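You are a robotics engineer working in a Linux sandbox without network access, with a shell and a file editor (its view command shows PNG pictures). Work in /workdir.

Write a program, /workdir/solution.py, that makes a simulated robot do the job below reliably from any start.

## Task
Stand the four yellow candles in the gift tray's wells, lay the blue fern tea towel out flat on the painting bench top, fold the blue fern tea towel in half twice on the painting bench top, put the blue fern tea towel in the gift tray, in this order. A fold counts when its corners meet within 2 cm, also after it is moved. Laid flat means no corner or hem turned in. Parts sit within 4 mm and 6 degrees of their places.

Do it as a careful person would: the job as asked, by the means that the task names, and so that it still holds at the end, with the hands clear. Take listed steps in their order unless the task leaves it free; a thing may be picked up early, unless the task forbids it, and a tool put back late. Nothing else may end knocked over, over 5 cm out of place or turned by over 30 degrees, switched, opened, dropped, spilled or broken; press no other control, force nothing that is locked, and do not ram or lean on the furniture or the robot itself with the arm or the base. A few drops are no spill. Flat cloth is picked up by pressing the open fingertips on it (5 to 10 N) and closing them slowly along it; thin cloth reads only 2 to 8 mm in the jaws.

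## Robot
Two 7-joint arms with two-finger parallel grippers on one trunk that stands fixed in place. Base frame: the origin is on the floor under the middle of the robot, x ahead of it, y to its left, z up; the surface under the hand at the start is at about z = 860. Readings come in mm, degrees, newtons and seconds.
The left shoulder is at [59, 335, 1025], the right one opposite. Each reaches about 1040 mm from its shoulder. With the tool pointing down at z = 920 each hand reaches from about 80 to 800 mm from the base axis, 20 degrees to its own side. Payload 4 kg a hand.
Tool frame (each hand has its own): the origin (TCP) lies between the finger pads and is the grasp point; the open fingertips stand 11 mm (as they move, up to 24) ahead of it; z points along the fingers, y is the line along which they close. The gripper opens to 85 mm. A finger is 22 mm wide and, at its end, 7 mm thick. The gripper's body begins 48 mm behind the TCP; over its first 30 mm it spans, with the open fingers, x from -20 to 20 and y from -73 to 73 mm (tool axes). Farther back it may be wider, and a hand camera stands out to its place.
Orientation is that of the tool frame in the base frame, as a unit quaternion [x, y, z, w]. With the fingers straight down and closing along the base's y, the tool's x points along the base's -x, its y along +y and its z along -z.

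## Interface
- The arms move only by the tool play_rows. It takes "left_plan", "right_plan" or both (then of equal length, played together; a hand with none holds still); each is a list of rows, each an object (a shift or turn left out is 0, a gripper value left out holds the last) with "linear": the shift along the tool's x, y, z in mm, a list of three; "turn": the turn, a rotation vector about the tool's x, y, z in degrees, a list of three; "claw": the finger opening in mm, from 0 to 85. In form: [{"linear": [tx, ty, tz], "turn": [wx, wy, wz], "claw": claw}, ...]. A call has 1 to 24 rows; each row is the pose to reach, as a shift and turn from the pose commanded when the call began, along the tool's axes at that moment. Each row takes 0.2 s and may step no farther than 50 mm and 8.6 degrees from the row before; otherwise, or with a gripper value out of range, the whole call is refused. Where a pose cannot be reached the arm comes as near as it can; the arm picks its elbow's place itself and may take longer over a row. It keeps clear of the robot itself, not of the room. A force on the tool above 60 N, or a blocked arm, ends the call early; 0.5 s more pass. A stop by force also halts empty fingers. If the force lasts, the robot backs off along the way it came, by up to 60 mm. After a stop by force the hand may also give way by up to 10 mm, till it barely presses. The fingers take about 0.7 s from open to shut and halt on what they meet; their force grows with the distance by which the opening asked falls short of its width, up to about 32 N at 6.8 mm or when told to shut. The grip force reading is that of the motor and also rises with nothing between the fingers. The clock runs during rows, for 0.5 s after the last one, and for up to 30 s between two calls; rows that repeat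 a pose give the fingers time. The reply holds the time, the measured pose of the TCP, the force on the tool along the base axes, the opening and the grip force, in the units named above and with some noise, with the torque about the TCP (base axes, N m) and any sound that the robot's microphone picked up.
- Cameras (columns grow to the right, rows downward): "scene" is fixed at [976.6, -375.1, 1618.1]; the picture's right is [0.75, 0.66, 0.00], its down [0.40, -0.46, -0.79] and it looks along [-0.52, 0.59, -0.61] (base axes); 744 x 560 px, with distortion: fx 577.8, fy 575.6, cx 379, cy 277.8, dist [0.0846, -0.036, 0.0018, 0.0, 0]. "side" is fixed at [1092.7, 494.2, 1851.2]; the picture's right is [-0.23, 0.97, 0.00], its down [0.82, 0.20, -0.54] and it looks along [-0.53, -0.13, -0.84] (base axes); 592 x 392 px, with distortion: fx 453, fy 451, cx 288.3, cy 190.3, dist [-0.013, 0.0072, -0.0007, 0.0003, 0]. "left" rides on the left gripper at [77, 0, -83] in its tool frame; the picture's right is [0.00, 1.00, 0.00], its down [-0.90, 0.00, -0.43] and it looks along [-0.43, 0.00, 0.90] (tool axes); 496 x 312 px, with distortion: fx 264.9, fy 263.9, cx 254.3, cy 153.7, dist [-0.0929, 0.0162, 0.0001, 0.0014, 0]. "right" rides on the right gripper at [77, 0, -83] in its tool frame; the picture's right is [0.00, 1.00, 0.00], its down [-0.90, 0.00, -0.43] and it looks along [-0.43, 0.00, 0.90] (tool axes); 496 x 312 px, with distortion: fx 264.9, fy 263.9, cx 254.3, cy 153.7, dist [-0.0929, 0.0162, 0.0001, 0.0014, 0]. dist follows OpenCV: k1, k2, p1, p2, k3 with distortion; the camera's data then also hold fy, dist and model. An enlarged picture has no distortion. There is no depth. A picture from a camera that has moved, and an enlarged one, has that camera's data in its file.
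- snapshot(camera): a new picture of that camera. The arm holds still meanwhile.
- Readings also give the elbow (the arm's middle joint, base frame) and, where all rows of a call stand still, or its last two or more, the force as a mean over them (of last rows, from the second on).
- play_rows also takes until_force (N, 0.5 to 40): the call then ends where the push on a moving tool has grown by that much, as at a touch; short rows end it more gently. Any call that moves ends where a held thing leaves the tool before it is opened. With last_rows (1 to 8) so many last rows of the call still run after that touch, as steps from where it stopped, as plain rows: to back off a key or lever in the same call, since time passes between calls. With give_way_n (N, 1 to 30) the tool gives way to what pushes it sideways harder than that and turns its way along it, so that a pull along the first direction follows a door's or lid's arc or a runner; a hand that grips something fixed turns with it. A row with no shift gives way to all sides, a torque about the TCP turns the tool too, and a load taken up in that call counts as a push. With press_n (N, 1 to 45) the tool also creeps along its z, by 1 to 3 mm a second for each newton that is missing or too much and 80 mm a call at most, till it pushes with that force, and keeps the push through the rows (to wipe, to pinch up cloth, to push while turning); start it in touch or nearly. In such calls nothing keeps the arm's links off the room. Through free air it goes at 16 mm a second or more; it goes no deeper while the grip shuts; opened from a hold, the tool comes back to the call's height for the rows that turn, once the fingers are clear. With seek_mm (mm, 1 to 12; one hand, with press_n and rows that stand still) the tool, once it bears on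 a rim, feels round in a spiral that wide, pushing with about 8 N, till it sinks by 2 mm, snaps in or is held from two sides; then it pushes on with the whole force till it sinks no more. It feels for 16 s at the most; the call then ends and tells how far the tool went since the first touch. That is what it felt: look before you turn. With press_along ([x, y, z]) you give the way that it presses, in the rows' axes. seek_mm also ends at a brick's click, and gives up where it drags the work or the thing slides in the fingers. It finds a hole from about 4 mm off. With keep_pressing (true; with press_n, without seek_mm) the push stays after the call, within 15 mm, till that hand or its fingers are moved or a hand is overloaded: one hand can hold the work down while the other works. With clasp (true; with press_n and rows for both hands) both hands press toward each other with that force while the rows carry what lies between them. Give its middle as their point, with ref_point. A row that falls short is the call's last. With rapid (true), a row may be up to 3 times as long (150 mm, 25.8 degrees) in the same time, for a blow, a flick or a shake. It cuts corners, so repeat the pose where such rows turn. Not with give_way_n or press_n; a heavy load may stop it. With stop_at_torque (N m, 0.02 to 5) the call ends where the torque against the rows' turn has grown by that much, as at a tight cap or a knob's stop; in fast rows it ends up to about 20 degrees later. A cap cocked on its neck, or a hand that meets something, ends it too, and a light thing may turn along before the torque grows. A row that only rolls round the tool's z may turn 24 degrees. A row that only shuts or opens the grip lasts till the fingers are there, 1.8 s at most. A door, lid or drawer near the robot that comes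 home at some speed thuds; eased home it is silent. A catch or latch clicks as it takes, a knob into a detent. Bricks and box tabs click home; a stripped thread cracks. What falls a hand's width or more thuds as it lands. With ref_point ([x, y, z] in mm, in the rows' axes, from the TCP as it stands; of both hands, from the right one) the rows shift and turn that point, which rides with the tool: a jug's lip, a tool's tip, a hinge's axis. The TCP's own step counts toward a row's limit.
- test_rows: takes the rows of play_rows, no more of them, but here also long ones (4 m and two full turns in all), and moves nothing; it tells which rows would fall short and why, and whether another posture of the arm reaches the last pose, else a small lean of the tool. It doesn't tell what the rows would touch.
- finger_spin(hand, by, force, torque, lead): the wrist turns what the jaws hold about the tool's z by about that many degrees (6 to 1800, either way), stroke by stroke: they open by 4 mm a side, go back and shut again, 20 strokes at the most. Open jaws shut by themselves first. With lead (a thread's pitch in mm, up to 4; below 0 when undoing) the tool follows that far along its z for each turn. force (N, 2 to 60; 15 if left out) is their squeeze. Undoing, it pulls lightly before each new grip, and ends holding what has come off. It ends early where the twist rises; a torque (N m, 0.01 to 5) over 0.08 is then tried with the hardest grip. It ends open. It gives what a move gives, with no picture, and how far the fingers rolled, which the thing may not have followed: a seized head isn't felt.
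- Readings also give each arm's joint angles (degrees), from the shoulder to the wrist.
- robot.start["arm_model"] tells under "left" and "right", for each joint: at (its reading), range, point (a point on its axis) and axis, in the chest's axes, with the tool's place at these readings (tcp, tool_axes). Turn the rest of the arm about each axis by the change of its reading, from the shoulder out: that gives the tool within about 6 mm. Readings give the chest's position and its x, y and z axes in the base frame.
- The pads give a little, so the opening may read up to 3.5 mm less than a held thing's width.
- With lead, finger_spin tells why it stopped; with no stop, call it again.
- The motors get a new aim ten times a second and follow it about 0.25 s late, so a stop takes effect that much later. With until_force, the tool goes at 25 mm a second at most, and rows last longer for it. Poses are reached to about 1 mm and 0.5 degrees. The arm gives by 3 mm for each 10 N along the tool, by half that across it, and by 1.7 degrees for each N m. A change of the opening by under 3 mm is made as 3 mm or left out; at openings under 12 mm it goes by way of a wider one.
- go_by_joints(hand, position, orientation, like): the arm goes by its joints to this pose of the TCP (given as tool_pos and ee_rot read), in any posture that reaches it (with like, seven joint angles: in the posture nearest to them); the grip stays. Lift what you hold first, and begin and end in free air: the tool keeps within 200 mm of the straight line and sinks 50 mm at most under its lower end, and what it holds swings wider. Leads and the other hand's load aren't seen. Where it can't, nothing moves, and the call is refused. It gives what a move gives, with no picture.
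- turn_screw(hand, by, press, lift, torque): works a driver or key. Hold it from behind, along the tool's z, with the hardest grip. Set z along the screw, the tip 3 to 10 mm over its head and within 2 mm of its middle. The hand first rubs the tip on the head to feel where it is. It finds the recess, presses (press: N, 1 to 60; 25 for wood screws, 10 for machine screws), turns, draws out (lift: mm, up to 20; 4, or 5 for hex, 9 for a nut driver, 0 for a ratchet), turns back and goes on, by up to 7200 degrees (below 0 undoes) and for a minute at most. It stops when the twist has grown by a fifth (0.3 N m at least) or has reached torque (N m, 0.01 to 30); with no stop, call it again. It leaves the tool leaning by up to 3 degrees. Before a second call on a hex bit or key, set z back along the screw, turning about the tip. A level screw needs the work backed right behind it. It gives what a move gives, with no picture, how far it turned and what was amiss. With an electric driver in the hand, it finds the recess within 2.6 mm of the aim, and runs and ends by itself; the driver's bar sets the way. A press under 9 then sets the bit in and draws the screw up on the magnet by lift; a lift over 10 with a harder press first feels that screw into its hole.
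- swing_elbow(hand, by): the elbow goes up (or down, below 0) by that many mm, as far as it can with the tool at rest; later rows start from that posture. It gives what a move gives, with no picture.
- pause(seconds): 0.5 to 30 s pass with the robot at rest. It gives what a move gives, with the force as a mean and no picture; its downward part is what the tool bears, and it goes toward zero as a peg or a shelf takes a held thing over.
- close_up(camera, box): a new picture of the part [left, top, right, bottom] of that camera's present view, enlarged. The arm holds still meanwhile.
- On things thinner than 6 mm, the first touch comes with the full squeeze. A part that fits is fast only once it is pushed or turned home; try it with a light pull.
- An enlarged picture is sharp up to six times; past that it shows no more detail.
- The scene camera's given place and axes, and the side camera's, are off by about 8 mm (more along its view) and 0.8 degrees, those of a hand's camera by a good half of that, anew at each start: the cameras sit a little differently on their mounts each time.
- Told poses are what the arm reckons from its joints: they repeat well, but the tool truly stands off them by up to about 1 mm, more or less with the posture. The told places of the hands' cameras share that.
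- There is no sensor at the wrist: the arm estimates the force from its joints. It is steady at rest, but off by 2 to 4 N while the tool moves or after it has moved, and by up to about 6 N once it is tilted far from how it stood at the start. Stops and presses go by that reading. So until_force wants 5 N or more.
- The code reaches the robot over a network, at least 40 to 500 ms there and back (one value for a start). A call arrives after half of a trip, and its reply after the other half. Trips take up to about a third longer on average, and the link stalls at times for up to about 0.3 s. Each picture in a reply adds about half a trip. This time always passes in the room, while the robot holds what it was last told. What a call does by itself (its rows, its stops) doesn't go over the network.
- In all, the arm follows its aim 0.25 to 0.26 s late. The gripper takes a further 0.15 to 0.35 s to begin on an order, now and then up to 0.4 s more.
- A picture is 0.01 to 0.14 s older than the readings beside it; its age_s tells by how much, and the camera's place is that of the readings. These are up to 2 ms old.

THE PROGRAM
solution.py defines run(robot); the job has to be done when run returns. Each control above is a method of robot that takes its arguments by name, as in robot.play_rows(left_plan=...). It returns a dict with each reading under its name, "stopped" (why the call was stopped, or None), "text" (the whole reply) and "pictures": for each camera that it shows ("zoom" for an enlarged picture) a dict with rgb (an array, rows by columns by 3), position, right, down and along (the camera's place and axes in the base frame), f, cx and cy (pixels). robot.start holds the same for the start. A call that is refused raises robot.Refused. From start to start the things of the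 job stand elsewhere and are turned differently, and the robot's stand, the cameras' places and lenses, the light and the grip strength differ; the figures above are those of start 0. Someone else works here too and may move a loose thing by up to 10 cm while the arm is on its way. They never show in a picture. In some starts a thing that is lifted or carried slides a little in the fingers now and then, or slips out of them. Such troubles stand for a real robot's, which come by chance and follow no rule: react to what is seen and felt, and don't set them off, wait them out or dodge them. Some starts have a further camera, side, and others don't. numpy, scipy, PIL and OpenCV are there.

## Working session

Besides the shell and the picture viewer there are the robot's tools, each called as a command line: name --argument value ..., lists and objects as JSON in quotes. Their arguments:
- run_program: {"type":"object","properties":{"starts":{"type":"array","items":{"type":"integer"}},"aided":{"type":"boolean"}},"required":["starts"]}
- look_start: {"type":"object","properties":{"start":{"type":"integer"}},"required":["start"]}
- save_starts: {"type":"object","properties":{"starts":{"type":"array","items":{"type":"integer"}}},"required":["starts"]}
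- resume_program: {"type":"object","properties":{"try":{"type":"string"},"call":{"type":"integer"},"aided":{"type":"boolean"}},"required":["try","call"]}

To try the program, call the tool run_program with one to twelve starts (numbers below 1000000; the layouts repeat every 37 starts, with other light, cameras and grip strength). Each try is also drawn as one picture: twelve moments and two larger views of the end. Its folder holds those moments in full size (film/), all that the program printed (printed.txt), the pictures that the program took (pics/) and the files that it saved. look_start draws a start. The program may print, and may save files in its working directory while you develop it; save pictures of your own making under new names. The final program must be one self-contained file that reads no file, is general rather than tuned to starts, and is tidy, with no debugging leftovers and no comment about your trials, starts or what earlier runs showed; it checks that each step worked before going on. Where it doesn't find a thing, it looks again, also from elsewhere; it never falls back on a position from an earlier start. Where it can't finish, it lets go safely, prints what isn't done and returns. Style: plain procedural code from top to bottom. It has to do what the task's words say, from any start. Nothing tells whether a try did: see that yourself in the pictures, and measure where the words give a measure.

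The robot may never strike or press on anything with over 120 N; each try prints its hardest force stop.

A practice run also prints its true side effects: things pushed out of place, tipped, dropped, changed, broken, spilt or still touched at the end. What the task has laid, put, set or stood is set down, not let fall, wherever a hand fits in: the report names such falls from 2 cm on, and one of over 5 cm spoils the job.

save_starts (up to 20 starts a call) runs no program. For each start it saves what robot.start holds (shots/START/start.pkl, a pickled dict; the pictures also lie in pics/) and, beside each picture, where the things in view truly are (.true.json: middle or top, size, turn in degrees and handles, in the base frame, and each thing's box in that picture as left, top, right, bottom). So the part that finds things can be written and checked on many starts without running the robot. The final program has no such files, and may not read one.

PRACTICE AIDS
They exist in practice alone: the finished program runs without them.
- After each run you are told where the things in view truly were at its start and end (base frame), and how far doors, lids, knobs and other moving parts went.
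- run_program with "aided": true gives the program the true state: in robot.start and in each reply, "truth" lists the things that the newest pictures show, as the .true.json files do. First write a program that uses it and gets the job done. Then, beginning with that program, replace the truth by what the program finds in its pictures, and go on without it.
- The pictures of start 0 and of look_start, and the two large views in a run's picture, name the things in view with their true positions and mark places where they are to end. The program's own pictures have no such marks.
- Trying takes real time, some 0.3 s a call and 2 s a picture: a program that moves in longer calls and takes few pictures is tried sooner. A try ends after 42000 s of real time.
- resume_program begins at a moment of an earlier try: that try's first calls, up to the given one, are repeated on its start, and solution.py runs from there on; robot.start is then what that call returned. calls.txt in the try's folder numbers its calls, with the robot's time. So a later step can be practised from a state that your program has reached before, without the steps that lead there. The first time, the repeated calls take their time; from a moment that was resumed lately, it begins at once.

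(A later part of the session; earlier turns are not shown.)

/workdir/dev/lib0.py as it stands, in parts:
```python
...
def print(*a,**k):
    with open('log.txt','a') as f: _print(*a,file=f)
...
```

run_program --starts '[275,277,279,280,282,283,284,287,288,289,291,294]'

```text
start 275: the program ran to its end; ended at 3631 s after 1458 calls; force stops 0; side effects: none; picture: runs/074_start275/film.png
truly, at the start (base frame, mm): beeswax votive middle [395.0, -35.0, 878.0], turned 0.0 degrees; beeswax votive middle [463.0, 45.0, 898.0], turned -90.0 degrees; beeswax votive middle [527.0, 45.0, 898.0], turned -90.0 degrees; beeswax votive middle [577.0, -51.0, 877.0], turned 0.0 degrees; blue fern tea towel middle [490.0, -502.0, 878.0], its own corners [[389.0, -597.0, 862.0], [533.0, -528.0, 861.0], [612.0, -437.0, 861.0], [389.0, -469.0, 861.0]], 31% lying open; painting bench top top [790.0, 100.0, 860.0], turned -90.0 degrees; gift tray top [495.0, 247.0, 872.0], turned -90.0 degrees; gift tray middle [495.0, 220.0, 881.0], turned -90.0 degrees; gift parts board middle [495.0, 180.0, 864.0], turned -90.0 degrees; wide priming brush middle [761.0, 300.0, 866.0], turned -92.0 degrees
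truly, at the end (base frame, mm): beeswax votive middle [583.0, 125.0, 902.0], turned -99.0 degrees; beeswax votive middle [468.0, 126.0, 902.0], turned -97.0 degrees; beeswax votive middle [525.0, 126.0, 902.0], turned -90.0 degrees; beeswax votive middle [408.0, 126.0, 902.0], turned 122.0 degrees; blue fern tea towel middle [500.0, 239.0, 876.0], its own corners [[414.0, 179.0, 891.0], [413.0, 178.0, 880.0], [408.0, 184.0, 875.0], [409.0, 188.0, 873.0]], 27% lying open; painting bench top top [790.0, 100.0, 860.0], turned -90.0 degrees; gift tray top [495.0, 247.0, 872.0], turned -90.0 degrees; gift tray middle [495.0, 220.0, 881.0], turned -90.0 degrees; gift parts board middle [495.0, 180.0, 864.0], turned -90.0 degrees
Beginning a candle again: stopped in row 4 (left hand): the held thing left the tool; the commanded pose is now the measured one
Beginning a candle again: stopped in row 9 (left hand): the held thing left the tool; the commanded pose is now the measured one
Beginning the second fold again: the pleat does not hold both layers
Beginning the second fold again: the pleat does not hold both layers
Beginning the second fold again: the pleat does not hold both layers
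Beginning the second fold again: the pleat does not hold both layers
Spreading the towel again: stopped in row 3 (left hand): the held thing left the tool; the commanded pose is now the measured one

start 277: the program ran to its end; ended at 2288 s after 909 calls; force stops 0; side effects: none; picture: runs/074_start277/film.png
truly, at the start (base frame, mm): beeswax votive middle [357.0, 101.0, 877.0], turned -176.0 degrees; beeswax votive middle [329.0, 212.0, 898.0], turned 90.0 degrees; beeswax votive middle [485.0, 162.0, 898.0], turned -104.0 degrees; beeswax votive middle [542.0, 195.0, 898.0], turned -90.0 degrees; blue fern tea towel middle [445.0, -374.0, 878.0], its own corners [[383.0, -471.0, 867.0], [473.0, -437.0, 861.0], [586.0, -368.0, 882.0], [359.0, -299.0, 870.0]], 28% lying open; painting bench top top [740.0, 250.0, 860.0], turned -90.0 degrees; gift tray top [445.0, 397.0, 872.0], turned -90.0 degrees; gift tray middle [445.0, 370.0, 881.0], turned -90.0 degrees; gift parts board middle [445.0, 330.0, 864.0], turned -90.0 degrees
truly, at the end (base frame, mm): beeswax votive middle [417.0, 278.0, 902.0], turned 174.0 degrees; beeswax votive middle [359.0, 277.0, 902.0], turned 91.0 degrees; beeswax votive middle [475.0, 278.0, 902.0], turned -102.0 degrees; beeswax votive middle [532.0, 278.0, 902.0], turned -89.0 degrees; blue fern tea towel middle [439.0, 399.0, 877.0], its own corners [[356.0, 330.0, 882.0], [357.0, 331.0, 880.0], [350.0, 336.0, 876.0], [353.0, 338.0, 873.0]], 26% lying open; painting bench top top [740.0, 250.0, 860.0], turned -90.0 degrees; gift tray top [445.0, 397.0, 872.0], turned -90.0 degrees; gift tray middle [445.0, 370.0, 881.0], turned -90.0 degrees; gift parts board middle [445.0, 330.0, 864.0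], turned -90.0 degrees
truly, parts that move: brush spinner crank turns from 0 (shut) to 360 (open) degrees: -0 at the start, -0 to -0 on the way, -0 at the end
Spreading the towel again: the cloth is not in the fingers

start 279: the program ran to its end; ended at 1694 s after 719 calls; force stops 0; side effects: none; picture: runs/074_start279/film.png
truly, at the start (base frame, mm): beeswax votive middle [447.0, 295.0, 898.0], turned -90.0 degrees; beeswax votive middle [512.0, 295.0, 898.0], turned -90.0 degrees; beeswax votive middle [612.0, 216.0, 877.0], turned -1.0 degrees; beeswax votive middle [722.0, 298.0, 878.0], turned -91.0 degrees; blue fern tea towel middle [540.0, -265.0, 882.0], its own corners [[434.0, -351.0, 862.0], [562.0, -302.0, 861.0], [668.0, -229.0, 864.0], [456.0, -228.0, 861.0]], 27% lying open; painting bench top top [840.0, 350.0, 860.0], turned -90.0 degrees; gift tray top [545.0, 497.0, 872.0], turned -90.0 degrees; gift parts board middle [545.0, 430.0, 864.0], turned -90.0 degrees; gift tray middle [545.0, 470.0, 881.0], turned -90.0 degrees; glass muller middle [830.0, -150.0, 910.0], turned 90.0 degrees
truly, at the end (base frame, mm): beeswax votive middle [459.0, 378.0, 902.0], turned -90.0 degrees; beeswax votive middle [517.0, 379.0, 902.0], turned -96.0 degrees; beeswax votive middle [631.0, 378.0, 902.0], turned 119.0 degrees; beeswax votive middle [575.0, 379.0, 902.0], turned -9.0 degrees; blue fern tea towel middle [550.0, 496.0, 876.0], its own corners [[459.0, 437.0, 878.0], [460.0, 442.0, 873.0], [463.0, 436.0, 883.0], [461.0, 435.0, 878.0]], 27% lying open; painting bench top top [840.0, 350.0, 860.0], turned -90.0 degrees; gift tray top [545.0, 498.0, 872.0], turned -90.0 degrees; gift tray middle [545.0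, 471.0, 881.0], turned -90.0 degrees; gift parts board middle [545.0, 430.0, 864.0], turned -90.0 degrees
Beginning a candle again: stopped in row 4 (left hand): the held thing left the tool; the commanded pose is now the measured one
Beginning a candle again: stopped in row 13 (left hand): the held thing left the tool; the commanded pose is now the measured one
Beginning a candle again: stopped in row 7 (left hand): the held thing left the tool; the commanded pose is now the measured one
Beginning the second fold again: the pleat does not hold both layers
Beginning the second fold again: the pleat does not hold both layers
Beginning the second fold again: the pleat does not hold both layers

start 280: the program ran to its end; ended at 4359 s after 1673 calls; force stops 0; side effects: none; picture: runs/074_start280/film.png
truly, at the start (base frame, mm): beeswax votive middle [379.0, 348.0, 898.0], turned -177.0 degrees; beeswax votive middle [463.0, 345.0, 898.0], turned -90.0 degrees; beeswax votive middle [527.0, 345.0, 898.0], turned -90.0 degrees; beeswax votive middle [603.0, 342.0, 898.0], turned -123.0 degrees; blue fern tea towel middle [482.0, -242.0, 879.0], its own corners [[366.0, -335.0, 863.0], [508.0, -308.0, 861.0], [597.0, -256.0, 861.0], [414.0, -185.0, 861.0]], 30% lying open; painting bench top top [790.0, 400.0, 860.0], turned -90.0 degrees; gift tray top [495.0, 547.0, 872.0], turned -90.0 degrees; gift parts board middle [495.0, 480.0, 864.0], turned -90.0 degrees; gift tray middle [495.0, 520.0, 881.0], turned -90.0 degrees
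truly, at the end (base frame, mm): beeswax votive middle [409.0, 429.0, 902.0], turned -173.0 degrees; beeswax votive middle [467.0, 432.0, 902.0], turned -92.0 degrees; beeswax votive middle [525.0, 432.0, 902.0], turned -89.0 degrees; beeswax votive middle [582.0, 432.0, 902.0], turned -123.0 degrees; blue fern tea towel middle [492.0, 551.0, 876.0], its own corners [[398.0, 491.0, 880.0], [407.0, 488.0, 873.0], [406.0, 501.0, 894.0], [403.0, 488.0, 880.0]], 26% lying open; painting bench top top [790.0, 400.0, 860.0], turned -90.0 degrees; gift tray top [495.0, 551.0, 872.0], turned -90.0 degrees; gift tray middle [495.0, 524.0, 881.0], turned -90.0 degrees; gift parts board middle [495.0, 480.0, 864.0], turned -90.0 degrees
truly, parts that move: brush spinner crank turns from 0 (shut) to 360 (open) degrees: -0 at the start, -0 to -0 on the way, -0 at the end
Beginning a candle again: stopped in row 5 (left hand): the held thing left the tool; the commanded pose is now the measured one
Beginning the second fold again: the pleat does not hold both layers
Beginning the second fold again: the pleat does not hold both layers
Taking up the towel again: stopped in row 16 (right hand): the held thing left the tool; the commanded pose is now the measured one
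Spreading the towel again: stopped in row 3 (left hand): the held thing left the tool; the commanded pose is now the measured one
Beginning the second fold again: the pleat does not hold both layers
Taking up the towel again: stopped in row 14 (right hand): the held thing left the tool; the commanded pose is now the measured one
Spreading the towel again: stopped in row 2 (right hand): the held thing left the tool; the commanded pose is now the measured one

start 282: the program ran to its end; ended at 513 s after 253 calls; force stops 0; side effects: none; picture: runs/074_start282/film.png
truly, at the start (base frame, mm): beeswax votive middle [431.0, 180.0, 898.0], turned -2.0 degrees; beeswax votive middle [512.0, 195.0, 898.0], turned -90.0 degrees; beeswax votive middle [577.0, 195.0, 898.0], turned -90.0 degrees; beeswax votive middle [717.0, 168.0, 877.0], turned -89.0 degrees; blue fern tea towel middle [536.0, -360.0, 882.0], its own corners [[464.0, -458.0, 865.0], [575.0, -418.0, 861.0], [636.0, -387.0, 861.0], [492.0, -296.0, 862.0]], 24% lying open; painting bench top top [840.0, 250.0, 860.0], turned -90.0 degrees; gift tray top [545.0, 397.0, 872.0], turned -90.0 degrees; gift parts board middle [545.0, 330.0, 864.0], turned -90.0 degrees; gift tray middle [545.0, 370.0, 881.0], turned -90.0 degrees
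truly, at the end (base frame, mm): beeswax votive middle [460.0, 276.0, 902.0], turned -2.0 degrees; beeswax votive middle [517.0, 276.0, 902.0], turned -90.0 degrees; beeswax votive middle [576.0, 276.0, 902.0], turned -90.0 degrees; beeswax votive middle [632.0, 278.0, 902.0], turned -167.0 degrees; blue fern tea towel middle [542.0, 391.0, 876.0], its own corners [[455.0, 330.0, 878.0], [454.0, 328.0, 876.0], [455.0, 327.0, 875.0], [459.0, 327.0, 873.0]], 26% lying open; painting bench top top [840.0, 250.0, 860.0], turned -90.0 degrees; gift tray top [545.0, 397.0, 872.0], turned -90.0 degrees; gift tray middle [545.0, 370.0, 881.0], turned -90.0 degrees; gift parts board middle [545.0, 330.0, 864.0], turned -90.0 degrees

start 283: the program ran to its end; ended at 733 s after 313 calls; force stops 0; side effects: none; picture: runs/074_start283/film.png
truly, at the start (base frame, mm): beeswax votive middle [447.0, 195.0, 898.0], turned -90.0 degrees; beeswax votive middle [512.0, 195.0, 898.0], turned -90.0 degrees; beeswax votive middle [573.0, 186.0, 898.0], turned 27.0 degrees; beeswax votive middle [642.0, 195.0, 898.0], turned -90.0 degrees; blue fern tea towel middle [544.0, -331.0, 876.0], its own corners [[481.0, -452.0, 866.0], [566.0, -389.0, 861.0], [671.0, -320.0, 867.0], [471.0, -258.0, 867.0]], 31% lying open; painting bench top top [840.0, 250.0, 860.0], turned -90.0 degrees; gift tray top [545.0, 397.0, 872.0], turned -90.0 degrees; gift tray middle [545.0, 370.0, 881.0], turned -90.0 degrees; gift parts board middle [545.0, 330.0, 864.0], turned -90.0 degrees
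truly, at the end (base frame, mm): beeswax votive middle [457.0, 275.0, 902.0], turned -90.0 degrees; beeswax votive middle [517.0, 275.0, 902.0], turned -90.0 degrees; beeswax votive middle [575.0, 276.0, 902.0], turned 17.0 degrees; beeswax votive middle [633.0, 276.0, 902.0], turned -90.0 degrees; blue fern tea towel middle [539.0, 390.0, 876.0], its own corners [[447.0, 331.0, 874.0], [450.0, 333.0, 873.0], [452.0, 331.0, 880.0], [450.0, 329.0, 875.0]], 25% lying open; painting bench top top [840.0, 250.0, 860.0], turned -90.0 degrees; gift tray top [545.0, 396.0, 872.0], turned -90.0 degrees; gift tray middle [545.0, 369.0, 881.0], turned -90.0 degrees; gift parts board middle [545.0, 330.0, 864.0], turned -90.0 degrees
Beginning a candle again: the candle has been moved

start 284: the program ran to its end; ended at 472 s after 222 calls; force stops 0; side effects: none; picture: runs/074_start284/film.png
truly, at the start (base frame, mm): beeswax votive middle [450.0, 81.0, 898.0], turned -102.0 degrees; beeswax votive middle [513.0, 95.0, 898.0], turned -90.0 degrees; beeswax votive middle [577.0, 95.0, 898.0], turned -90.0 degrees; beeswax votive middle [631.0, 66.0, 898.0], turned 93.0 degrees; blue fern tea towel middle [534.0, -472.0, 878.0], its own corners [[451.0, -566.0, 861.0], [570.0, -540.0, 861.0], [620.0, -490.0, 896.0], [523.0, -390.0, 861.0]], 28% lying open; painting bench top top [840.0, 150.0, 860.0], turned -90.0 degrees; gift tray top [545.0, 297.0, 872.0], turned -90.0 degrees; gift parts board middle [545.0, 230.0, 864.0], turned -90.0 degrees; gift tray middle [545.0, 270.0, 881.0], turned -90.0 degrees
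truly, at the end (base frame, mm): beeswax votive middle [458.0, 180.0, 902.0], turned -100.0 degrees; beeswax votive middle [517.0, 180.0, 902.0], turned -90.0 degrees; beeswax votive middle [574.0, 180.0, 902.0], turned -90.0 degrees; beeswax votive middle [633.0, 180.0, 902.0], turned 95.0 degrees; blue fern tea towel middle [539.0, 299.0, 876.0], its own corners [[448.0, 246.0, 873.0], [454.0, 246.0, 877.0], [448.0, 240.0, 882.0], [455.0, 239.0, 884.0]], 25% lying open; painting bench top top [840.0, 150.0, 860.0], turned -90.0 degrees; gift tray top [545.0, 299.0, 872.0], turned -90.0 degrees; gift tray middle [545.0, 272.0, 881.0], turned -90.0 degrees; gift parts board middle [545.0, 230.0, 864.0], turned -90.0 degrees
truly, parts that move: painting bench top right drawer slides from 0 (shut) to 601 (open) mm: 0 at the start, 0 to 0 on the way, 0 at the end; painting bench top left drawer slides from 0 (shut) to 601 (open) mm: 0 at the start, 0 to 0 on the way, 0 at the end; painting bench bottom right drawer slides from 0 (shut) to 601 (open) mm: 0 at the start, 0 to 0 on the way, 0 at the end; painting bench bottom left drawer slides from 0 (shut) to 601 (open) mm: 0 at the start, 0 to 0 on the way, 0 at the end; painting bench top far right drawer slides from 0 (shut) to 601 (open) mm: 0 at the start, 0 to 0 on the way, 0 at the end; painting bench bottom far right drawer slides from 0 (shut) to 601 (open) mm: 0 at the start, 0 to 0 on the way, 0 at the end

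start 287: the program ran to its end; ended at 546 s after 243 calls; force stops 0; side effects: none; picture: runs/074_start287/film.png
truly, at the start (base frame, mm): beeswax votive middle [362.0, 154.0, 898.0], turned 5.0 degrees; beeswax votive middle [412.0, 145.0, 898.0], turned -90.0 degrees; beeswax votive middle [473.0, 51.0, 877.0], turned 177.0 degrees; beeswax votive middle [542.0, 156.0, 898.0], turned 105.0 degrees; blue fern tea towel middle [430.0, -357.0, 877.0], its own corners [[364.0, -467.0, 868.0], [458.0, -430.0, 861.0], [530.0, -385.0, 867.0], [435.0, -281.0, 864.0]], 30% lying open; painting bench top top [740.0, 200.0, 860.0], turned -90.0 degrees; gift tray top [445.0, 347.0, 872.0], turned -90.0 degrees; gift tray middle [445.0, 320.0, 881.0], turned -90.0 degrees; gift parts board middle [445.0, 280.0, 864.0], turned -90.0 degrees; glass muller middle [730.0, -300.0, 910.0], turned 90.0 degrees
truly, at the end (base frame, mm): beeswax votive middle [356.0, 228.0, 902.0], turned 8.0 degrees; beeswax votive middle [416.0, 227.0, 902.0], turned -97.0 degrees; beeswax votive middle [472.0, 227.0, 902.0], turned 154.0 degrees; beeswax votive middle [530.0, 228.0, 902.0], turned 105.0 degrees; blue fern tea towel middle [444.0, 346.0, 876.0], its own corners [[357.0, 284.0, 873.0], [358.0, 283.0, 874.0], [352.0, 285.0, 876.0], [357.0, 286.0, 878.0]], 27% lying open; painting bench top top [740.0, 200.0, 860.0], turned -90.0 degrees; gift tray top [444.0, 347.0, 872.0], turned -90.0 degrees; gift tray middle [444.0, 320.0, 881.0], turned -90.0 degrees; gift parts board middle [445.0, 280.0, 864.0], turned -90.0 degrees

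start 288: the program ran to its end; ended at 1918 s after 777 calls; force stops 0; side effects: none; picture: runs/074_start288/film.png
truly, at the start (base frame, mm): beeswax votive middle [384.0, 151.0, 877.0], turned -2.0 degrees; beeswax votive middle [468.0, 156.0, 877.0], turned -178.0 degrees; beeswax votive middle [527.0, 245.0, 898.0], turned -90.0 degrees; beeswax votive middle [670.0, 242.0, 878.0], turned -88.0 degrees; blue fern tea towel middle [485.0, -357.0, 878.0], its own corners [[383.0, -470.0, 862.0], [511.0, -400.0, 861.0], [612.0, -290.0, 862.0], [397.0, -308.0, 863.0]], 34% lying open; painting bench top top [790.0, 300.0, 860.0], turned -90.0 degrees; gift tray top [495.0, 447.0, 872.0], turned -90.0 degrees; gift tray middle [495.0, 420.0, 881.0], turned -90.0 degrees
truly, at the end (base frame, mm): beeswax votive middle [583.0, 326.0, 902.0], turned 73.0 degrees; beeswax votive middle [408.0, 326.0, 902.0], turned -158.0 degrees; beeswax votive middle [524.0, 326.0, 902.0], turned -90.0 degrees; beeswax votive middle [465.0, 326.0, 902.0], turned -67.0 degrees; blue fern tea towel middle [494.0, 438.0, 876.0], its own corners [[407.0, 382.0, 888.0], [401.0, 384.0, 878.0], [398.0, 386.0, 876.0], [403.0, 385.0, 873.0]], 26% lying open; painting bench top top [790.0, 300.0, 860.0], turned -90.0 degrees; gift tray top [495.0, 447.0, 872.0], turned -90.0 degrees; gift tray middle [495.0, 420.0, 881.0], turned -90.0 degrees; gift parts board middle [495.0, 380.0, 864.0], turned -90.0 degrees
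Beginning the second fold again: the pleat does not hold both layers

start 289: the program ran to its end; ended at 10 s after 5 calls; force stops 0; side effects: none; picture: runs/074_start289/film.png
truly, at the start (base frame, mm): beeswax votive middle [383.0, 259.0, 877.0], turned -1.0 degrees; beeswax votive middle [455.0, 323.0, 898.0], turned 15.0 degrees; beeswax votive middle [527.0, 345.0, 898.0], turned -90.0 degrees; beeswax votive middle [593.0, 358.0, 898.0], turned -130.0 degrees; blue fern tea towel middle [495.0, -189.0, 880.0], its own corners [[381.0, -266.0, 863.0], [534.0, -228.0, 861.0], [616.0, -169.0, 862.0], [405.0, -155.0, 861.0]], 27% lying open; painting bench top top [790.0, 400.0, 860.0], turned -90.0 degrees; gift tray top [495.0, 547.0, 872.0], turned -90.0 degrees; gift parts board middle [495.0, 480.0, 864.0], turned -90.0 degrees; gift tray middle [495.0, 520.0, 881.0], turned -90.0 degrees
truly, at the end (base frame, mm): beeswax votive middle [383.0, 259.0, 877.0], turned -1.0 degrees; beeswax votive middle [455.0, 323.0, 898.0], turned 15.0 degrees; beeswax votive middle [527.0, 345.0, 898.0], turned -90.0 degrees; beeswax votive middle [593.0, 358.0, 898.0], turned -130.0 degrees; blue fern tea towel middle [495.0, -189.0, 880.0], its own corners [[381.0, -266.0, 863.0], [534.0, -228.0, 861.0], [616.0, -169.0, 862.0], [405.0, -155.0, 861.0]], 27% lying open; painting bench top top [790.0, 400.0, 860.0], turned -90.0 degrees; gift tray top [495.0, 547.0, 872.0], turned -90.0 degrees; gift tray middle [495.0, 520.0, 881.0], turned -90.0 degrees; gift parts board middle [495.0, 480.0, 864.0], turned -90.0 degrees
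Not done: the candles are not all in their wells, and the towel is not folded and in the tray (the left hand fell short).

start 291: the program ran to its end; ended at 1107 s after 486 calls; force stops 0; side effects: none; picture: runs/074_start291/film.png
truly, at the start (base frame, mm): beeswax votive middle [421.0, 309.0, 898.0], turned 58.0 degrees; beeswax votive middle [513.0, 295.0, 898.0], turned -90.0 degrees; beeswax votive middle [577.0, 295.0, 898.0], turned -90.0 degrees; beeswax votive middle [642.0, 295.0, 898.0], turned -90.0 degrees; blue fern tea towel middle [538.0, -281.0, 877.0], its own corners [[464.0, -372.0, 863.0], [582.0, -339.0, 861.0], [641.0, -303.0, 870.0], [527.0, -194.0, 864.0]], 24% lying open; painting bench top top [840.0, 350.0, 860.0], turned -90.0 degrees; gift tray top [545.0, 497.0, 872.0], turned -90.0 degrees; gift parts board middle [545.0, 430.0, 864.0], turned -90.0 degrees; gift tray middle [545.0, 470.0, 881.0], turned -90.0 degrees
truly, at the end (base frame, mm): beeswax votive middle [458.0, 375.0, 902.0], turned 59.0 degrees; beeswax votive middle [515.0, 375.0, 902.0], turned -90.0 degrees; beeswax votive middle [574.0, 375.0, 902.0], turned -45.0 degrees; beeswax votive middle [632.0, 375.0, 902.0], turned -90.0 degrees; blue fern tea towel middle [550.0, 496.0, 877.0], its own corners [[460.0, 440.0, 882.0], [464.0, 455.0, 873.0], [461.0, 446.0, 900.0], [458.0, 439.0, 887.0]], 26% lying open; painting bench top top [840.0, 350.0, 860.0], turned -90.0 degrees; gift tray top [545.0, 496.0, 872.0], turned -90.0 degrees; gift tray middle [545.0, 469.0, 881.0], turned -90.0 degrees; gift parts board middle [545.0, 430.0, 864.0], turned -90.0 degrees
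Beginning a candle again: the candle was missed
Beginning the second fold again: the pleat does not hold both layers

start 294: the program ran to its end; ended at 1043 s after 461 calls; force stops 0; side effects: none; picture: runs/074_start294/film.png
truly, at the start (base frame, mm): beeswax votive middle [383.0, 215.0, 898.0], turned -170.0 degrees; beeswax votive middle [444.0, 157.0, 877.0], turned -3.0 degrees; beeswax votive middle [516.0, 219.0, 898.0], turned -57.0 degrees; beeswax votive middle [619.0, 248.0, 898.0], turned 28.0 degrees; blue fern tea towel middle [496.0, -302.0, 879.0], its own corners [[384.0, -389.0, 862.0], [532.0, -361.0, 861.0], [623.0, -233.0, 876.0], [408.0, -265.0, 861.0]], 29% lying open; painting bench top top [790.0, 300.0, 860.0], turned -90.0 degrees; gift tray top [495.0, 447.0, 872.0], turned -90.0 degrees; glass muller middle [780.0, -200.0, 910.0], turned 90.0 degrees; gift parts board middle [495.0, 380.0, 864.0], turned -90.0 degrees; gift tray middle [495.0, 420.0, 881.0], turned -90.0 degrees
truly, at the end (base frame, mm): beeswax votive middle [410.0, 329.0, 902.0], turned -170.0 degrees; beeswax votive middle [467.0, 329.0, 902.0], turned -13.0 degrees; beeswax votive middle [525.0, 329.0, 902.0], turned -58.0 degrees; beeswax votive middle [583.0, 329.0, 902.0], turned 27.0 degrees; blue fern tea towel middle [491.0, 453.0, 877.0], its own corners [[408.0, 388.0, 880.0], [406.0, 389.0, 875.0], [402.0, 386.0, 873.0], [399.0, 404.0, 874.0]], 26% lying open; painting bench top top [790.0, 300.0, 860.0], turned -90.0 degrees; gift tray top [495.0, 448.0, 872.0], turned -90.0 degrees; gift tray middle [495.0, 421.0, 881.0], turned -90.0 degrees; gift parts board middle [495.0, 380.0, 864.0], turned -90.0 degrees
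Beginning the second fold again: the pleat does not hold both layers
```

```bash
cd /workdir; cat > /tmp/sp.py <<'E'
import numpy as np, itertools
C={275:[[414,179,891],[413,178,880],[408,184,875],[409,188,873]],
277:[[356,330,882],[357,331,880],[350,336,876],[353,338,873]],
279:[[459,437,878],[460,442,873],[463,436,883],[461,435,878]],
280:[[398,491,880],[407,488,873],[406,501,894],[403,488,880]],
282:[[455,330,878],[454,328,876],[455,327,875],[459,327,873]],
283:[[447,331,874],[450,333,873],[452,331,880],[450,329,875]],
284:[[448,246,873],[454,246,877],[448,240,882],[455,239,884]],
287:[[357,284,873],[358,283,874],[352,285,876],[357,286,878]],
288:[[407,382,888],[401,384,878],[398,386,876],[403,385,873]],
291:[[460,440,882],[464,455,873],[461,446,900],[458,439,887]],
294:[[408,388,880],[406,389,875],[402,386,873],[399,404,874]]}
for k,c in C.items():
    c=np.array(c,float)
    print(k, round(max(np.linalg.norm(a-b) for a,b in itertools.combinations(c,2)),1), round(max(np.linalg.norm((a-b)[:2]) for a,b in itertools.combinations(c,2)),1))
E
python3 /tmp/sp.py; cat runs/074_start289/calls.txt; ls runs/074_start289 runs/074_start289/pics; cat runs/074_start289/printed.txt
```

```text
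275 20.7 10.8
277 12.4 8.6
279 12.0 7.1
280 24.7 13.3
282 7.1 5.1
283 7.8 5.0
284 14.8 9.9
287 6.6 6.3
288 15.8 9.8
291 28.6 17.1
294 19.3 18.4
1 2.8 s play_rows
2 5.8 s play_rows
3 5.9 s snapshot
4 7.4 s snapshot
5 9.5 s play_rows
runs/074_start289:
calls.txt
film
film.png
pics
printed.txt
solution.py

runs/074_start289/pics:
000_left.json
000_left.png
000_right.json
000_right.png
000_scene.json
000_scene.png
000_side.json
000_side.png
004_left.json
004_left.png
005_right.json
005_right.png
Not done: the candles are not all in their wells, and the towel is not folded and in the tray (the left hand fell short).
```

```bash
cd /workdir; sed -n 420,900p solution.py
```

```text
    for scale in (6.0, 0.7):
        views = [lens(picture, error) for picture in pictures]
        pairs = [(i, j, *pair_up(views[i], views[j])) for i, j in combinations(range(len(views)), 2)]

        def misses(guess):
            views = [lens(picture, guess) for picture in pictures]
            gaps = [(on_plane(views[i], a, level) - on_plane(views[j], b, level))[:, :2].ravel() * 330.0 / (330.0 - guess[2])
                    for i, j, a, b in pairs if len(a)]
            return np.concatenate(gaps + [np.tile((guess - expected) / [40.0, 40.0, 10.0, 5.0, 5.0, 5.0], 10)])

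        error = least_squares(misses, error, bounds=(expected - SLACK, expected + SLACK), loss="cauchy", f_scale=scale).x
    return error


def calibrate(robot, hand, target, pair_up, shifts=()):
    """Look at the target with the hand turned both ways, and from beside it, to learn how its camera sits."""
    pictures = []
    for yaw, shift in [(65.0, 0.0), *((0.0, shift) for shift in shifts), (-65.0, 0.0)]:
        move(robot, {hand: viewpoint(hand, target + [0.0, shift, 0.0], 330.0, yaw + azimuth(hand, target) / 2)}, within=150.0)
        pictures.append(take_picture(robot, hand))
    forward, state["finger row"][hand] = fingers_in(state["lens"][hand], state["lightest"][hand])
    state["error"][hand] = mounting_error(pictures, np.array([0.0, 0.0, forward, 0.0, 0.0, 0.0]), target[2], pair_up)

# ---------------------------------------------------------------- colours

def tones(view):
    """Each pixel's red, green and blue as logarithms, less those of the wood in the same picture."""
    colour = np.log(cv2.GaussianBlur(view["rgb"].astype(np.float32), (0, 0), 0.6) + 8.0)
    warmth = colour[..., 0] - colour[..., 2]
    wood = (warmth > 0.35) & (warmth < 1.0) & (colour[..., 0] > 4.5) & (colour[..., 0] - colour[..., 1] < 0.45)
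    usual = np.median(colour[wood], 0) if wood.sum() > 500 else np.log([188.0, 150.0, 100.0])
    return np.moveaxis(colour - usual.astype(np.float32), -1, 0)


def yellow(view):
    red, green, cool = tones(view)
    return ((green - cool > 0.33) & (red - green < 0.2) & (red > -1.1)).astype(np.float32)


def blue(view):
    red, _, cool = tones(view)
    return (cool - red > 0.95).astype(np.float32)


def disc(radius):
    steps = np.arange(-np.ceil(radius), np.ceil(radius) + 1)
    return (np.hypot(steps[:, None], steps) <= radius).astype(np.uint8)


# ---------------------------------------------------------------- finding the wells and the candles

def hollowness(view, points):
    """How much each point looks like the middle of an empty well: an orange rim, darker within on all sides."""
    step = points[1, 0, 0] - points[0, 0, 0]
    red, green, _ = tones(view)
    light, orange = sample(view, red + 2.0, points) - 2.0, sample(view, red - green, points)
    offsets = grid((0.0, 0.0), np.ceil(25.0 / step) * step, 0.0, step)
    radius, bearing = np.linalg.norm(offsets, axis=2), np.arctan2(offsets[..., 1], offsets[..., 0])
    spread = 0.7 + 0.5 * step
    outer, inner = (np.exp(-((radius - WELL_RADIUS - sign * 1.2 * spread) / spread) ** 2) for sign in (1.0, -1.0))

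    def mean(image, weights):
        return cv2.filter2D(image, -1, weights / weights.sum())

    sides = [np.cos(bearing - side) > 0.8 for side in np.radians(np.arange(0, 360, 60))]
    drops = np.sort([mean(light, outer * side) - mean(light, inner * side) for side in sides], axis=0)
    likely = (mean(light, outer) > -0.4) & (mean(light, radius < 10.0) > -0.8)
    likely &= mean(orange, outer) > np.maximum(mean(orange, radius < 10.0) + 0.01, -0.01)
    return likely * np.mean(np.minimum(drops[:3 if step > 1.0 else 6], 0.5), axis=0)


def find_wells(view, near, half=260.0):
    """The middles of the four wells, which are empty, and which hold an upright candle; None where their row does not show."""
    step = 1.5
    points = grid(near, half, RACK, step)
    empty = np.clip(hollowness(view, points) / 0.12, 0.0, 1.0)
    tops = sample(view, yellow(view), points + UP * (TRAY_FLOOR + CANDLE_LENGTH - RACK))
    filled = cv2.filter2D(tops, -1, disc(14.0 / step) / disc(14.0 / step).sum())
    either = cv2.dilate(np.maximum(empty, 0.7 * filled ** 2), disc(2.0)) + 0.1 * empty + 0.1 * filled
    spots = np.concatenate([np.argwhere(empty > 0.7), 3 * np.argwhere(filled[::3, ::3] > 0.95)])[:2000]
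    if not len(spots):
        return None
    rows = np.array([[(k - slot) * WELL_PITCH / step * along(angle) for k in range(4)]
                     for angle in np.arange(-90.0, 90.0, 1.5) for slot in range(4)])
    cells = np.clip(spots[:, None, None] + np.round(rows).astype(int), 0, np.array(either.shape) - 1)
    scores, covered = either[cells[..., 0], cells[..., 1]], filled[cells[..., 0], cells[..., 1]] > 0.2
    scores = scores.sum(2) * ((scores > 0.55).sum(2) >= 3) * ((scores > 0.55) | covered).all(2)
    spot, row = np.unravel_index(scores.argmax(), scores.shape)
    if scores[spot, row] == 0.0:
        return None
    wells = points[tuple(cells[spot, row].T)]
    free = (filled < 0.6)[tuple(cells[spot, row].T)] & (either > 0.55)[tuple(cells[spot, row].T)]
    for k in np.flatnonzero(free):
        wells[k] = well_middle(view, wells[k])[0]
    return wells, free, np.array([seated(view, well) for well in wells])


def seated(view, well):
    """Whether a candle stands upright in this well: yellow fills its middle and does not reach out beside it."""
    points = grid(well, 35.0, RACK + 30.0, 1.0)
    wax, radius = sample(view, yellow(view), points), np.linalg.norm((points - well)[..., :2], axis=2)
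    return wax[radius < 11.0].mean() > 0.8 and wax[(radius > 28.0) & (radius < 35.0)].mean() < 0.08


def well_middle(view, guess):
    """The middle of the empty well near this guess, and how plainly it shows."""
    points = grid(guess, 34.0, RACK, 0.5)
    score = hollowness(view, points)[50:-50, 50:-50]
    best = np.unravel_index(score.argmax(), score.shape)
    return points[50:-50, 50:-50][best], score[best]


def same_wells(first, second, near):
    """Pixels of the wells in two views."""
    for view in (first, second):
        if "wells" not in view:
            view["wells"] = (find_wells(view, near, 150.0) or [[]])[0]
    pairs = [(a, b) for a in first["wells"] for b in second["wells"] if np.linalg.norm(a - b) < 25.0]
    return tuple(project(view, np.reshape(pairs, (-1, 2, 3))[:, k]) for k, view in enumerate((first, second)))


def candle_spots(view, near, half=420.0):
    """Rough places of all that is yellow and of a candle's width."""
    step = 2.0
    points = grid(near, half, BENCH + 40.0, step)
    mask = (sample(view, yellow(view), points) > 0.5).astype(np.uint8)
    depth = cv2.distanceTransform(mask, cv2.DIST_L2, 5) * step
    blobs = ndimage.label(mask)[0]
    spots = []
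    for blob in np.unique(blobs[depth > 11.0]):
        inside = np.where(blobs == blob, depth, 0.0)
        if inside.max() > 27.0 or (blobs == blob).sum() * step ** 2 > 9000.0:
            continue
        while inside.max() > 11.0:
            peak = points[np.unravel_index(inside.argmax(), inside.shape)]
            spots.append(points[(inside > inside.max() - 3.0) & (np.linalg.norm(points - peak, axis=2) < 26.0)].mean(0))
            inside[np.linalg.norm(points - spots[-1], axis=2) < 38.0] = 0.0
    return spots


def candle_rims(middle, axis):
    """Points round both ends of a candle."""
    across = unit(np.cross(axis, [0.6, 0.0, 0.8] if abs(axis[2]) > 0.9 else UP))
    ring = np.array([along(angle) for angle in range(0, 360, 10)]) @ [across, np.cross(axis, across)]
    return np.concatenate([middle + CANDLE_RADIUS * ring + end * axis * CANDLE_LENGTH / 2 for end in (-1.0, 1.0)])


def fit_candle(view, near):
    """The middle and the axis (toward the wick) of the candle nearest to this point, or None."""
    wax = yellow(view)
    for well in state["wells"][state["seated"]]:
        cv2.fillConvexPoly(wax, cv2.convexHull(project(view, candle_rims(at(well, RACK + 20.0), UP)).astype(np.int32)), 0.0)
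    blobs, count = ndimage.label(cv2.morphologyEx(wax, cv2.MORPH_OPEN, disc(3.0)))
    shapes = [np.argwhere(blobs == blob)[:, ::-1] for blob in range(1, count + 1)]
    shapes = [shape for shape in shapes if len(shape) > 400]
    if not shapes:
        return None
    shape = min(shapes, key=lambda pixels: np.linalg.norm(pixels - project(view, near), axis=1).min())
    directions = np.array([along(angle) for angle in range(0, 360, 15)])
    extent = (shape @ directions.T).max(0)
    pixel = np.linalg.norm(near - view["origin"]) / view["matrix"][0, 0]
    flat = on_plane(view, shape[::7], BENCH + CANDLE_RADIUS)[:, :2]
    lengthwise = heading(np.linalg.eigh(np.cov(flat.T))[1][:, 1])
    fits = []
    for upright, z in ((True, BENCH + 4.0 + CANDLE_LENGTH / 2), (False, BENCH + CANDLE_RADIUS)):

        def placed(guess):
            return at(guess, z), UP if upright else at(along(guess[2]), 0.0)

        def misses(guess):
            outline = (project(view, candle_rims(*placed(guess))) @ directions.T).max(0)
            return np.append((outline - extent) * pixel + guess[3], guess[3])

        fit = least_squares(misses, [*flat.mean(0), lengthwise, 0.0], loss="soft_l1")
        fits.append((np.sqrt(np.mean(fit.fun ** 2)), *placed(fit.x)))
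    miss, middle, axis = min(fits, key=lambda fit: fit[0])
    if miss > (8.0 if over_tray(middle) else 3.0):
        return None
    if axis[2] < 0.5 and wick_shows(view, middle, -axis) > wick_shows(view, middle, axis):
        axis = -axis
    return middle, axis


def wick_shows(view, middle, axis):
    """How plainly a pale thread stands out from this end of a lying candle."""
    out, across = np.meshgrid(np.arange(32.5, 37.0, 0.5), np.arange(-7.0, 7.1, 0.4), indexing="ij")
    points = middle + out[..., None] * axis + across[..., None] * np.cross(UP, axis)
    pale = sample(view, tones(view)[2], points).mean(0)
    return np.max(pale[8:-8] - np.maximum(pale[:-16], pale[16:]))


# ---------------------------------------------------------------- the first look round

def survey(robot):
    """Look over the bench with both hands for the tray's wells and the towel."""
    for x, y in ((570.0, 430.0), (570.0, 200.0), (520.0, 750.0), (750.0, 430.0)):
        targets = {hand: np.array([x, y * SIDE[hand], BENCH]) for hand in HANDS}
        move(robot, {hand: viewpoint(hand, target, 520.0) for hand, target in targets.items()}, within=150.0)
        for hand, target in targets.items():
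            view = snapshot(robot, hand)
            found = None if "wells" in state else find_wells(view, target, (240.0, 450.0))
            if found is not None and found[1].all():
                state["wells"] = found[0]
            cloth = towel_points(view, target, (300.0, 500.0))
            if len(cloth) > len(state.get("towel", [])):
                state["towel"] = cloth
        if "wells" in state and "towel" in state:
            return
    raise GiveUp("the %s was not found" % ("towel" if "wells" in state else "tray"))


def share_out(robot):
    """Give the tray to the nearer hand, and let each hand learn how its camera sits over the wells or the towel."""
    wells, towel = state["wells"].mean(0), at(state["towel"].mean(0), BENCH + 10.0)
    state["tray side"] = unit(wells - towel)
    state["tray hand"] = min(HANDS, key=lambda hand: np.linalg.norm(wells - SHOULDER[hand]))
    for hand in (other(state["tray hand"]), state["tray hand"]):
        move(robot, {other(hand): parked(other(hand))}, within=150.0)
        if hand == state["tray hand"] or np.linalg.norm(wells - SHOULDER[hand]) < np.linalg.norm(towel - SHOULDER[hand]):
            calibrate(robot, hand, wells, lambda a, b: same_wells(a, b, wells), shifts=(120.0, -120.0))
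        else:
            calibrate(robot, hand, towel, lambda a, b: matches(a, b, grid(towel, 160.0, towel[2], 1.0)))


def towel_points(view, near, half):
    """Points of the largest blue thing in view, if it is large enough to be the towel."""
    step = 3.0
    points = grid(near, half, BENCH + 10.0, step)
    mask = largest(cv2.morphologyEx(sample(view, blue(view), points), cv2.MORPH_CLOSE, disc(3.0)) > 0.5)
    return points[mask & (mask.sum() * step ** 2 > 6000.0)]


# ---------------------------------------------------------------- the candles

def tray_axes():
    """The middle of the row of wells, the way along it (away from the robot) and the way to the towel's place."""
    wells = state["wells"]
    row = unit(wells[3] - wells[0])
    row *= np.sign(row[0])
    across = np.cross(UP, row)
    return wells.mean(0), row, across * np.sign(across @ state["tray side"])


def from_wells(point):
    """How far the point lies from the row of wells, away from the tray."""
    middle, _, across = tray_axes()
    return (middle[:2] - point[:2]) @ across[:2]


def over_tray(point):
    middle, row, across = tray_axes()
    return abs((point - middle) @ row) < 130.0 and -35.0 < (point - middle) @ across < 225.0


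def look_at_tray(robot, hand, laden=False):
    """A view of the tray and what lies before it. Follows the tray if it has moved, and notes how its wells are filled."""
    middle, row, across = tray_axes()
    for shift, distance in ((-60.0, 440.0), (0.0, 350.0), (0.0, 540.0), (120.0, 500.0), (-180.0, 500.0)):
        target = middle + shift * across + 15.0 * row
        view = look_at(robot, hand, target, max(distance, 480.0 * laden), heading(row), None if laden else 85.0)
        found = find_wells(view, middle)
        if found is not None:
            state["wells"], state["free"], state["seated"] = found
            return view
    raise GiveUp("the tray's wells were not found again")


def loose_candles(view):
    """Rough places of the candles in view that are not in a well, the nearest to the wells first."""
    middle = tray_axes()[0]
    spots = [spot for spot in candle_spots(view, middle)
             if all(np.linalg.norm((spot - well)[:2]) > 26.0 for well in state["wells"][state["seated"]])]
    return sorted(spots, key=lambda spot: abs((spot - middle) @ tray_axes()[2]))


def find_candle(robot, hand, spot):
    """Look straight down on the candle at this spot. Returns its middle and its axis."""
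    for _ in range(3):
        spot = at(spot, BENCH + 30.0)
        rise(robot, [hand], 110.0)
        move(robot, {hand: viewpoint(hand, spot, 240.0, heading(tray_axes()[1]))})
        candle = fit_candle(close_up(robot, hand, spot, 65.0), spot)
        if candle is None:
            break
        if np.linalg.norm((candle[0] - spot)[:2]) < 20.0:
            return candle
        spot = candle[0]
    raise Setback("no candle shows there")


def holds_candle(hand):
    return 29.5 < reading(hand, "finger_gap") < 40.0 and reading(hand, "grasp_force") > 8.0


def take_candle(robot, hand, middle, axis, others, floor=BENCH + 8.0):
    """Take a candle that stands on this floor by its top, or a lying one near its wick."""
    upright = axis[2] > 0.5
    if upright:
        def room(yaw):
            fingers = [middle[:2] + side * 33.0 * along(yaw + 90.0) for side in (-1.0, 1.0)]
            return min([42.0] + [np.linalg.norm(finger - spot[:2]) for finger in fingers for spot in others])

        yaw = max(heading(tray_axes()[1]) + np.array([0.0, 20.0, -20.0, 45.0, -45.0, 70.0, -70.0, 90.0]), key=room)
        tip, tilt = at(middle, floor + 26.0), np.zeros(2)
    else:
        yaw = heading(axis)
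        tip, tilt = at(middle + 12.0 * axis, TRAY_RIM + 12.0 if over_tray(middle) else BENCH + 18.0), -6.0 * along(yaw)
    move(robot, {hand: to(at(tip, BENCH + 100.0), yaw, tilt, 54.0)})
    view = snapshot(robot, hand)
    if sample(view, yellow(view), middle + 0.7 * (candle_rims(middle, axis)[None] - middle)).mean() < 0.85:
        raise Setback("the candle has been moved")
    move(robot, {hand: to(tip, yaw, tilt)}, speed=100.0)
    if not upright:
        move(robot, {hand: to(at(tip, touch_down(robot, hand, BENCH - 2.0) + 3.0))})
    grip(robot, [hand], 26.0)
    if not holds_candle(hand):
        raise Setback("the candle was missed")


def free_spot(hand, others):
    """A bare place before the tray that the hand reaches both lying level and pointing down."""
    middle, row, across = tray_axes()
    tray = middle + 93.0 * across + grid((0.0, 0.0), 120.0, 0.0, 30.0).reshape(-1, 3) @ [row, across, UP]
    things = np.concatenate([tray, state["towel"][::20], np.reshape(others, (-1, 3))])[:, :2]

    def worth(spot):
        lane = spot[:2] - np.arange(-20.0, 320.0, 20.0)[:, None] * along(azimuth(hand, spot))
        room = np.linalg.norm(lane[:, None] - things, axis=2).min()
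        depth, distance = (spot - middle) @ row, (middle - spot) @ across
        margin = min(depth + 130.0, 290.0 - depth, distance - 80.0, 480.0 - distance - max(depth - 180.0, 0.0))
        return min(room, 2.0 * margin, 120.0) - 0.03 * abs(distance - 200.0)

    return max((at(SHOULDER[hand][:2] + reach * along(angle), BENCH) for reach in (590.0, 625.0, 660.0)
                for angle in np.arange(-80.0, 80.0, 2.0)), key=worth)


def stand_up(robot, hand, others):
    """Stand the lying candle that the hand holds on a bare part of the bench. Returns that place."""
    spot = free_spot(hand, others)
    yaw = azimuth(hand, spot)
    tip = at(spot[:2] + 16.0 * along(yaw), BENCH + 40.0)
    move(robot, {hand: [to(at(pose_of(hand)[0], BENCH + 90.0)), to(tip + 55.0 * UP, yaw, 0.0),
                        to(tip + 55.0 * UP, yaw, 82.0 * along(yaw)), to(tip + 20.0 * UP)]})
    touch_down(robot, hand, tip[2] - 6.0)
    grip(robot, [hand], 52.0)
    move(robot, {hand: [to(pose_of(hand)[0] + 25.0 * UP, claw=70.0), to(tip + 100.0 * UP), to(tip + 130.0 * UP, yaw, 0.0)]})
    return spot


def put_in_well(robot, hand, well):
    """Stand the held candle in this well."""
    _, row, across = tray_axes()
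    yaw = heading(row)
    move(robot, {hand: [to(at(pose_of(hand)[0], BENCH + 140.0)), to(at(well - 55.0 * row, BENCH + 140.0), yaw, 0.0)]})
    well, shows = well_middle(close_up(robot, hand, well, 45.0), well)
    if shows < 0.08:
        raise Setback("the well has been moved")

    def lower(ahead, aside):
        place, here = at(well + ahead * row + aside * across, RACK + 44.0), pose_of(hand)[0]
        height = max(here[2], place[2])
        move(robot, {hand: [to(at(here, height)), to(at(place, height)), to(place, yaw, 0.0)]}, speed=100.0)
        if not holds_candle(hand):
            raise Setback("the candle slipped out")
        return touch_down(robot, hand, TRAY_FLOOR + 18.0)

    if lower(0.0, 0.0) > TRAY_FLOOR + 31.0:
        # The rack beside the well tells how far the candle stands out from the fingers.
        rack = lower(0.0, 11.0)
        trials = [(0.0, 0.0), (2.5, 0.0), (-2.5, 0.0), (0.0, 2.2), (0.0, -2.2), (5.0, 0.0), (-5.0, 0.0), (7.5, 0.0), (-7.5, 0.0)]
        if not any(lower(*trial) < rack - 7.0 for trial in trials):
            raise Setback("the candle does not go into its well")
    grip(robot, [hand], 48.0)


def put_candle_aside(robot, hand, others):
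    """Set down the candle that the hand may still hold after a setback, and draw the hand away."""
    if holds_candle(hand):
        spot = free_spot(hand, others)
        move(robot, {hand: [to(at(pose_of(hand)[0], BENCH + 140.0)), to(at(spot, BENCH + 140.0), azimuth(hand, spot), 0.0),
                            to(at(spot, BENCH + 50.0))]})
        touch_down(robot, hand, BENCH)
    if reading(hand, "finger_gap") < 45.0:
        grip(robot, [hand], 54.0)
    rise(robot, [hand], 130.0)


def stand_candles(robot):
    """Fill the wells one by one, till a look at the tray shows a candle upright in each."""
    hand, tried, others = state["tray hand"], [], []
    rise(robot, HANDS, 150.0)
    move(robot, {other(hand): parked(other(hand))}, within=150.0)
    for _ in range(24):
        try:
            put_candle_aside(robot, hand, others)
            spots = loose_candles(look_at_tray(robot, hand))
            if state["seated"].all():
                return
            for shift in ((130.0, -220.0), (-60.0, -260.0), (60.0, 200.0), (250.0, 0.0)):
                spots = spots or loose_candles(look_at(robot, hand, tray_axes()[0] + np.array(shift) @ tray_axes()[1:], 480.0))
            if not spots:
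                raise GiveUp("no candle was found for %d of the wells" % (~state["seated"]).sum())
            spot = min(spots, key=lambda spot: sum(np.linalg.norm(spot - place) < 25.0 for place in tried))
            others = [place for place in spots if place is not spot] + list(state["wells"][state["seated"]])
            tried.append(spot)
            middle, axis = find_candle(robot, hand, spot)
            take_candle(robot, hand, middle, axis, others)
            if axis[2] < 0.5:
                middle, axis = find_candle(robot, hand, stand_up(robot, hand, others))
                if axis[2] < 0.5:
                    raise Setback("the candle did not stay standing")
                take_candle(robot, hand, middle, axis, others, BENCH)
            wells = state["wells"][state["free"] if state["free"].any() else ~state["seated"]]
            put_in_well(robot, hand, min(wells, key=lambda well: np.linalg.norm(well - middle)))
        except Setback as setback:
            print("Beginning a candle again:", setback)
    attempt(put_candle_aside, robot, hand, others)
    raise GiveUp("a candle would not go into its well")


# ---------------------------------------------------------------- seeing the towel

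def largest(mask):
    """The largest connected part of a mask."""
    blobs = ndimage.label(mask)[0]
    return mask & (blobs == np.bincount(blobs[mask], minlength=1).argmax())


def towel_map(view, near, half, level=BENCH + 2.0):
    """The towel seen from straight above: the map's points, where cloth is, where it is white, and the share that lies open."""
    points = grid(near, half, level, STEP)
    red, _, cool = tones(view)
    cool, light = sample(view, cool - red, points), sample(view, red + 3.0, points) - 3.0
    dyed = largest(cv2.morphologyEx((cool > 0.95).astype(np.uint8), cv2.MORPH_CLOSE, disc(8.0 / STEP)) > 0)
    beside = ndimage.distance_transform_edt(~dyed) * STEP
    cloth = (beside < 3.0) & (cool > 0.7) | (beside < 14.0) & (cool > 0.35) & (light + 1.3 * cool > 0.4) | dyed & (cool > 0.3)
    cloth = ndimage.binary_fill_holes(largest(cloth))
    return {"points": points[..., :2], "cloth": cloth, "white": cloth & (cool < 1.0) & (light > -0.5), "middle": near,
            "level": level, "open": cloth.sum() * STEP ** 2 / (TOWEL_LENGTH * TOWEL_WIDTH)}


def towel_corners(towel):
    """Corners that lie clear on the bench, best first, each told by its square outline and the hem's stripe.

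    A corner holds its place, the ways along its long and its short hem, and a score up to 1."""
    points, cloth, white = towel["points"][::2, ::2], towel["cloth"], towel["white"]
    kinds = [cv2.blur(kind.astype(np.float32), (2, 2))[::2, ::2] for kind in (cloth & ~white, white, ~cloth)]
    patches = [(0, 3.0, 12.0, 3.0, 22.0), (1, STRIPE - 2.2, STRIPE + 2.2, 3.0, 24.0), (0, STRIPE + 8.0, STRIPE + 18.0, 4.0, 20.0),
               (2, -11.0, -3.0, 0.0, 22.0), (2, 0.0, 18.0, -10.0, -3.0), (2, 18.0, 40.0, -10.0, -3.0)]
    offsets = grid((0.0, 0.0), 50.0, 0.0, 2 * STEP)[..., :2]
    best, ways = np.zeros(points.shape[:2], np.float32), np.zeros(points.shape + (2,))
    for angle in np.arange(0.0, 360.0, 10.0):
        for turn in (-90.0, 90.0):
            u, v = offsets @ along(angle), offsets @ along(angle + turn)
            score = 1.0
            for kind, u0, u1, v0, v1 in patches:
                patch = ((u >= u0) & (u <= u1) & (v >= v0) & (v <= v1)).astype(np.float32)
                score = score * cv2.filter2D(kinds[kind], -1, patch / patch.sum(), borderType=cv2.BORDER_CONSTANT)
            ways[score > best] = along(angle), along(angle + turn)
            best = np.maximum(best, score)
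    corners = []
    while best.max() > 0.2 and len(corners) < 6:
        peak = np.unravel_index(best.argmax(), best.shape)
        corners.append(dict(sharpened(towel, points[peak], *ways[peak]), score=float(best[peak])))
        best[np.linalg.norm(points - points[peak], axis=2) < 48.0] = 0.0
    return corners


def sharpened(towel, place, long, short):
    """A corner with its hems turned to agree with the stripe, and its place at the very tip of the cloth."""
    offsets = towel["points"] - place
    u, v = offsets @ long, offsets @ short
    stripe = offsets[towel["white"] & (np.abs(u - STRIPE) < 11.0) & (v > 0.0) & (v < 42.0)]
    if len(stripe) > 30:
        way = np.linalg.eigh(np.cov(stripe.T))[1][:, 1]
        short = way * np.sign(way @ short)
        long = unit(long - (long @ short) * short)
    distance = np.hypot(u, v)
    near = offsets[towel["cloth"] & (distance < distance[towel["cloth"]].min() + 12.0)]
    depth = near @ unit(long + short)
    return {"place": place + near[depth < depth.min() + 1.5].mean(0) - 2.0 * unit(long + short), "long": long, "short": short}
```

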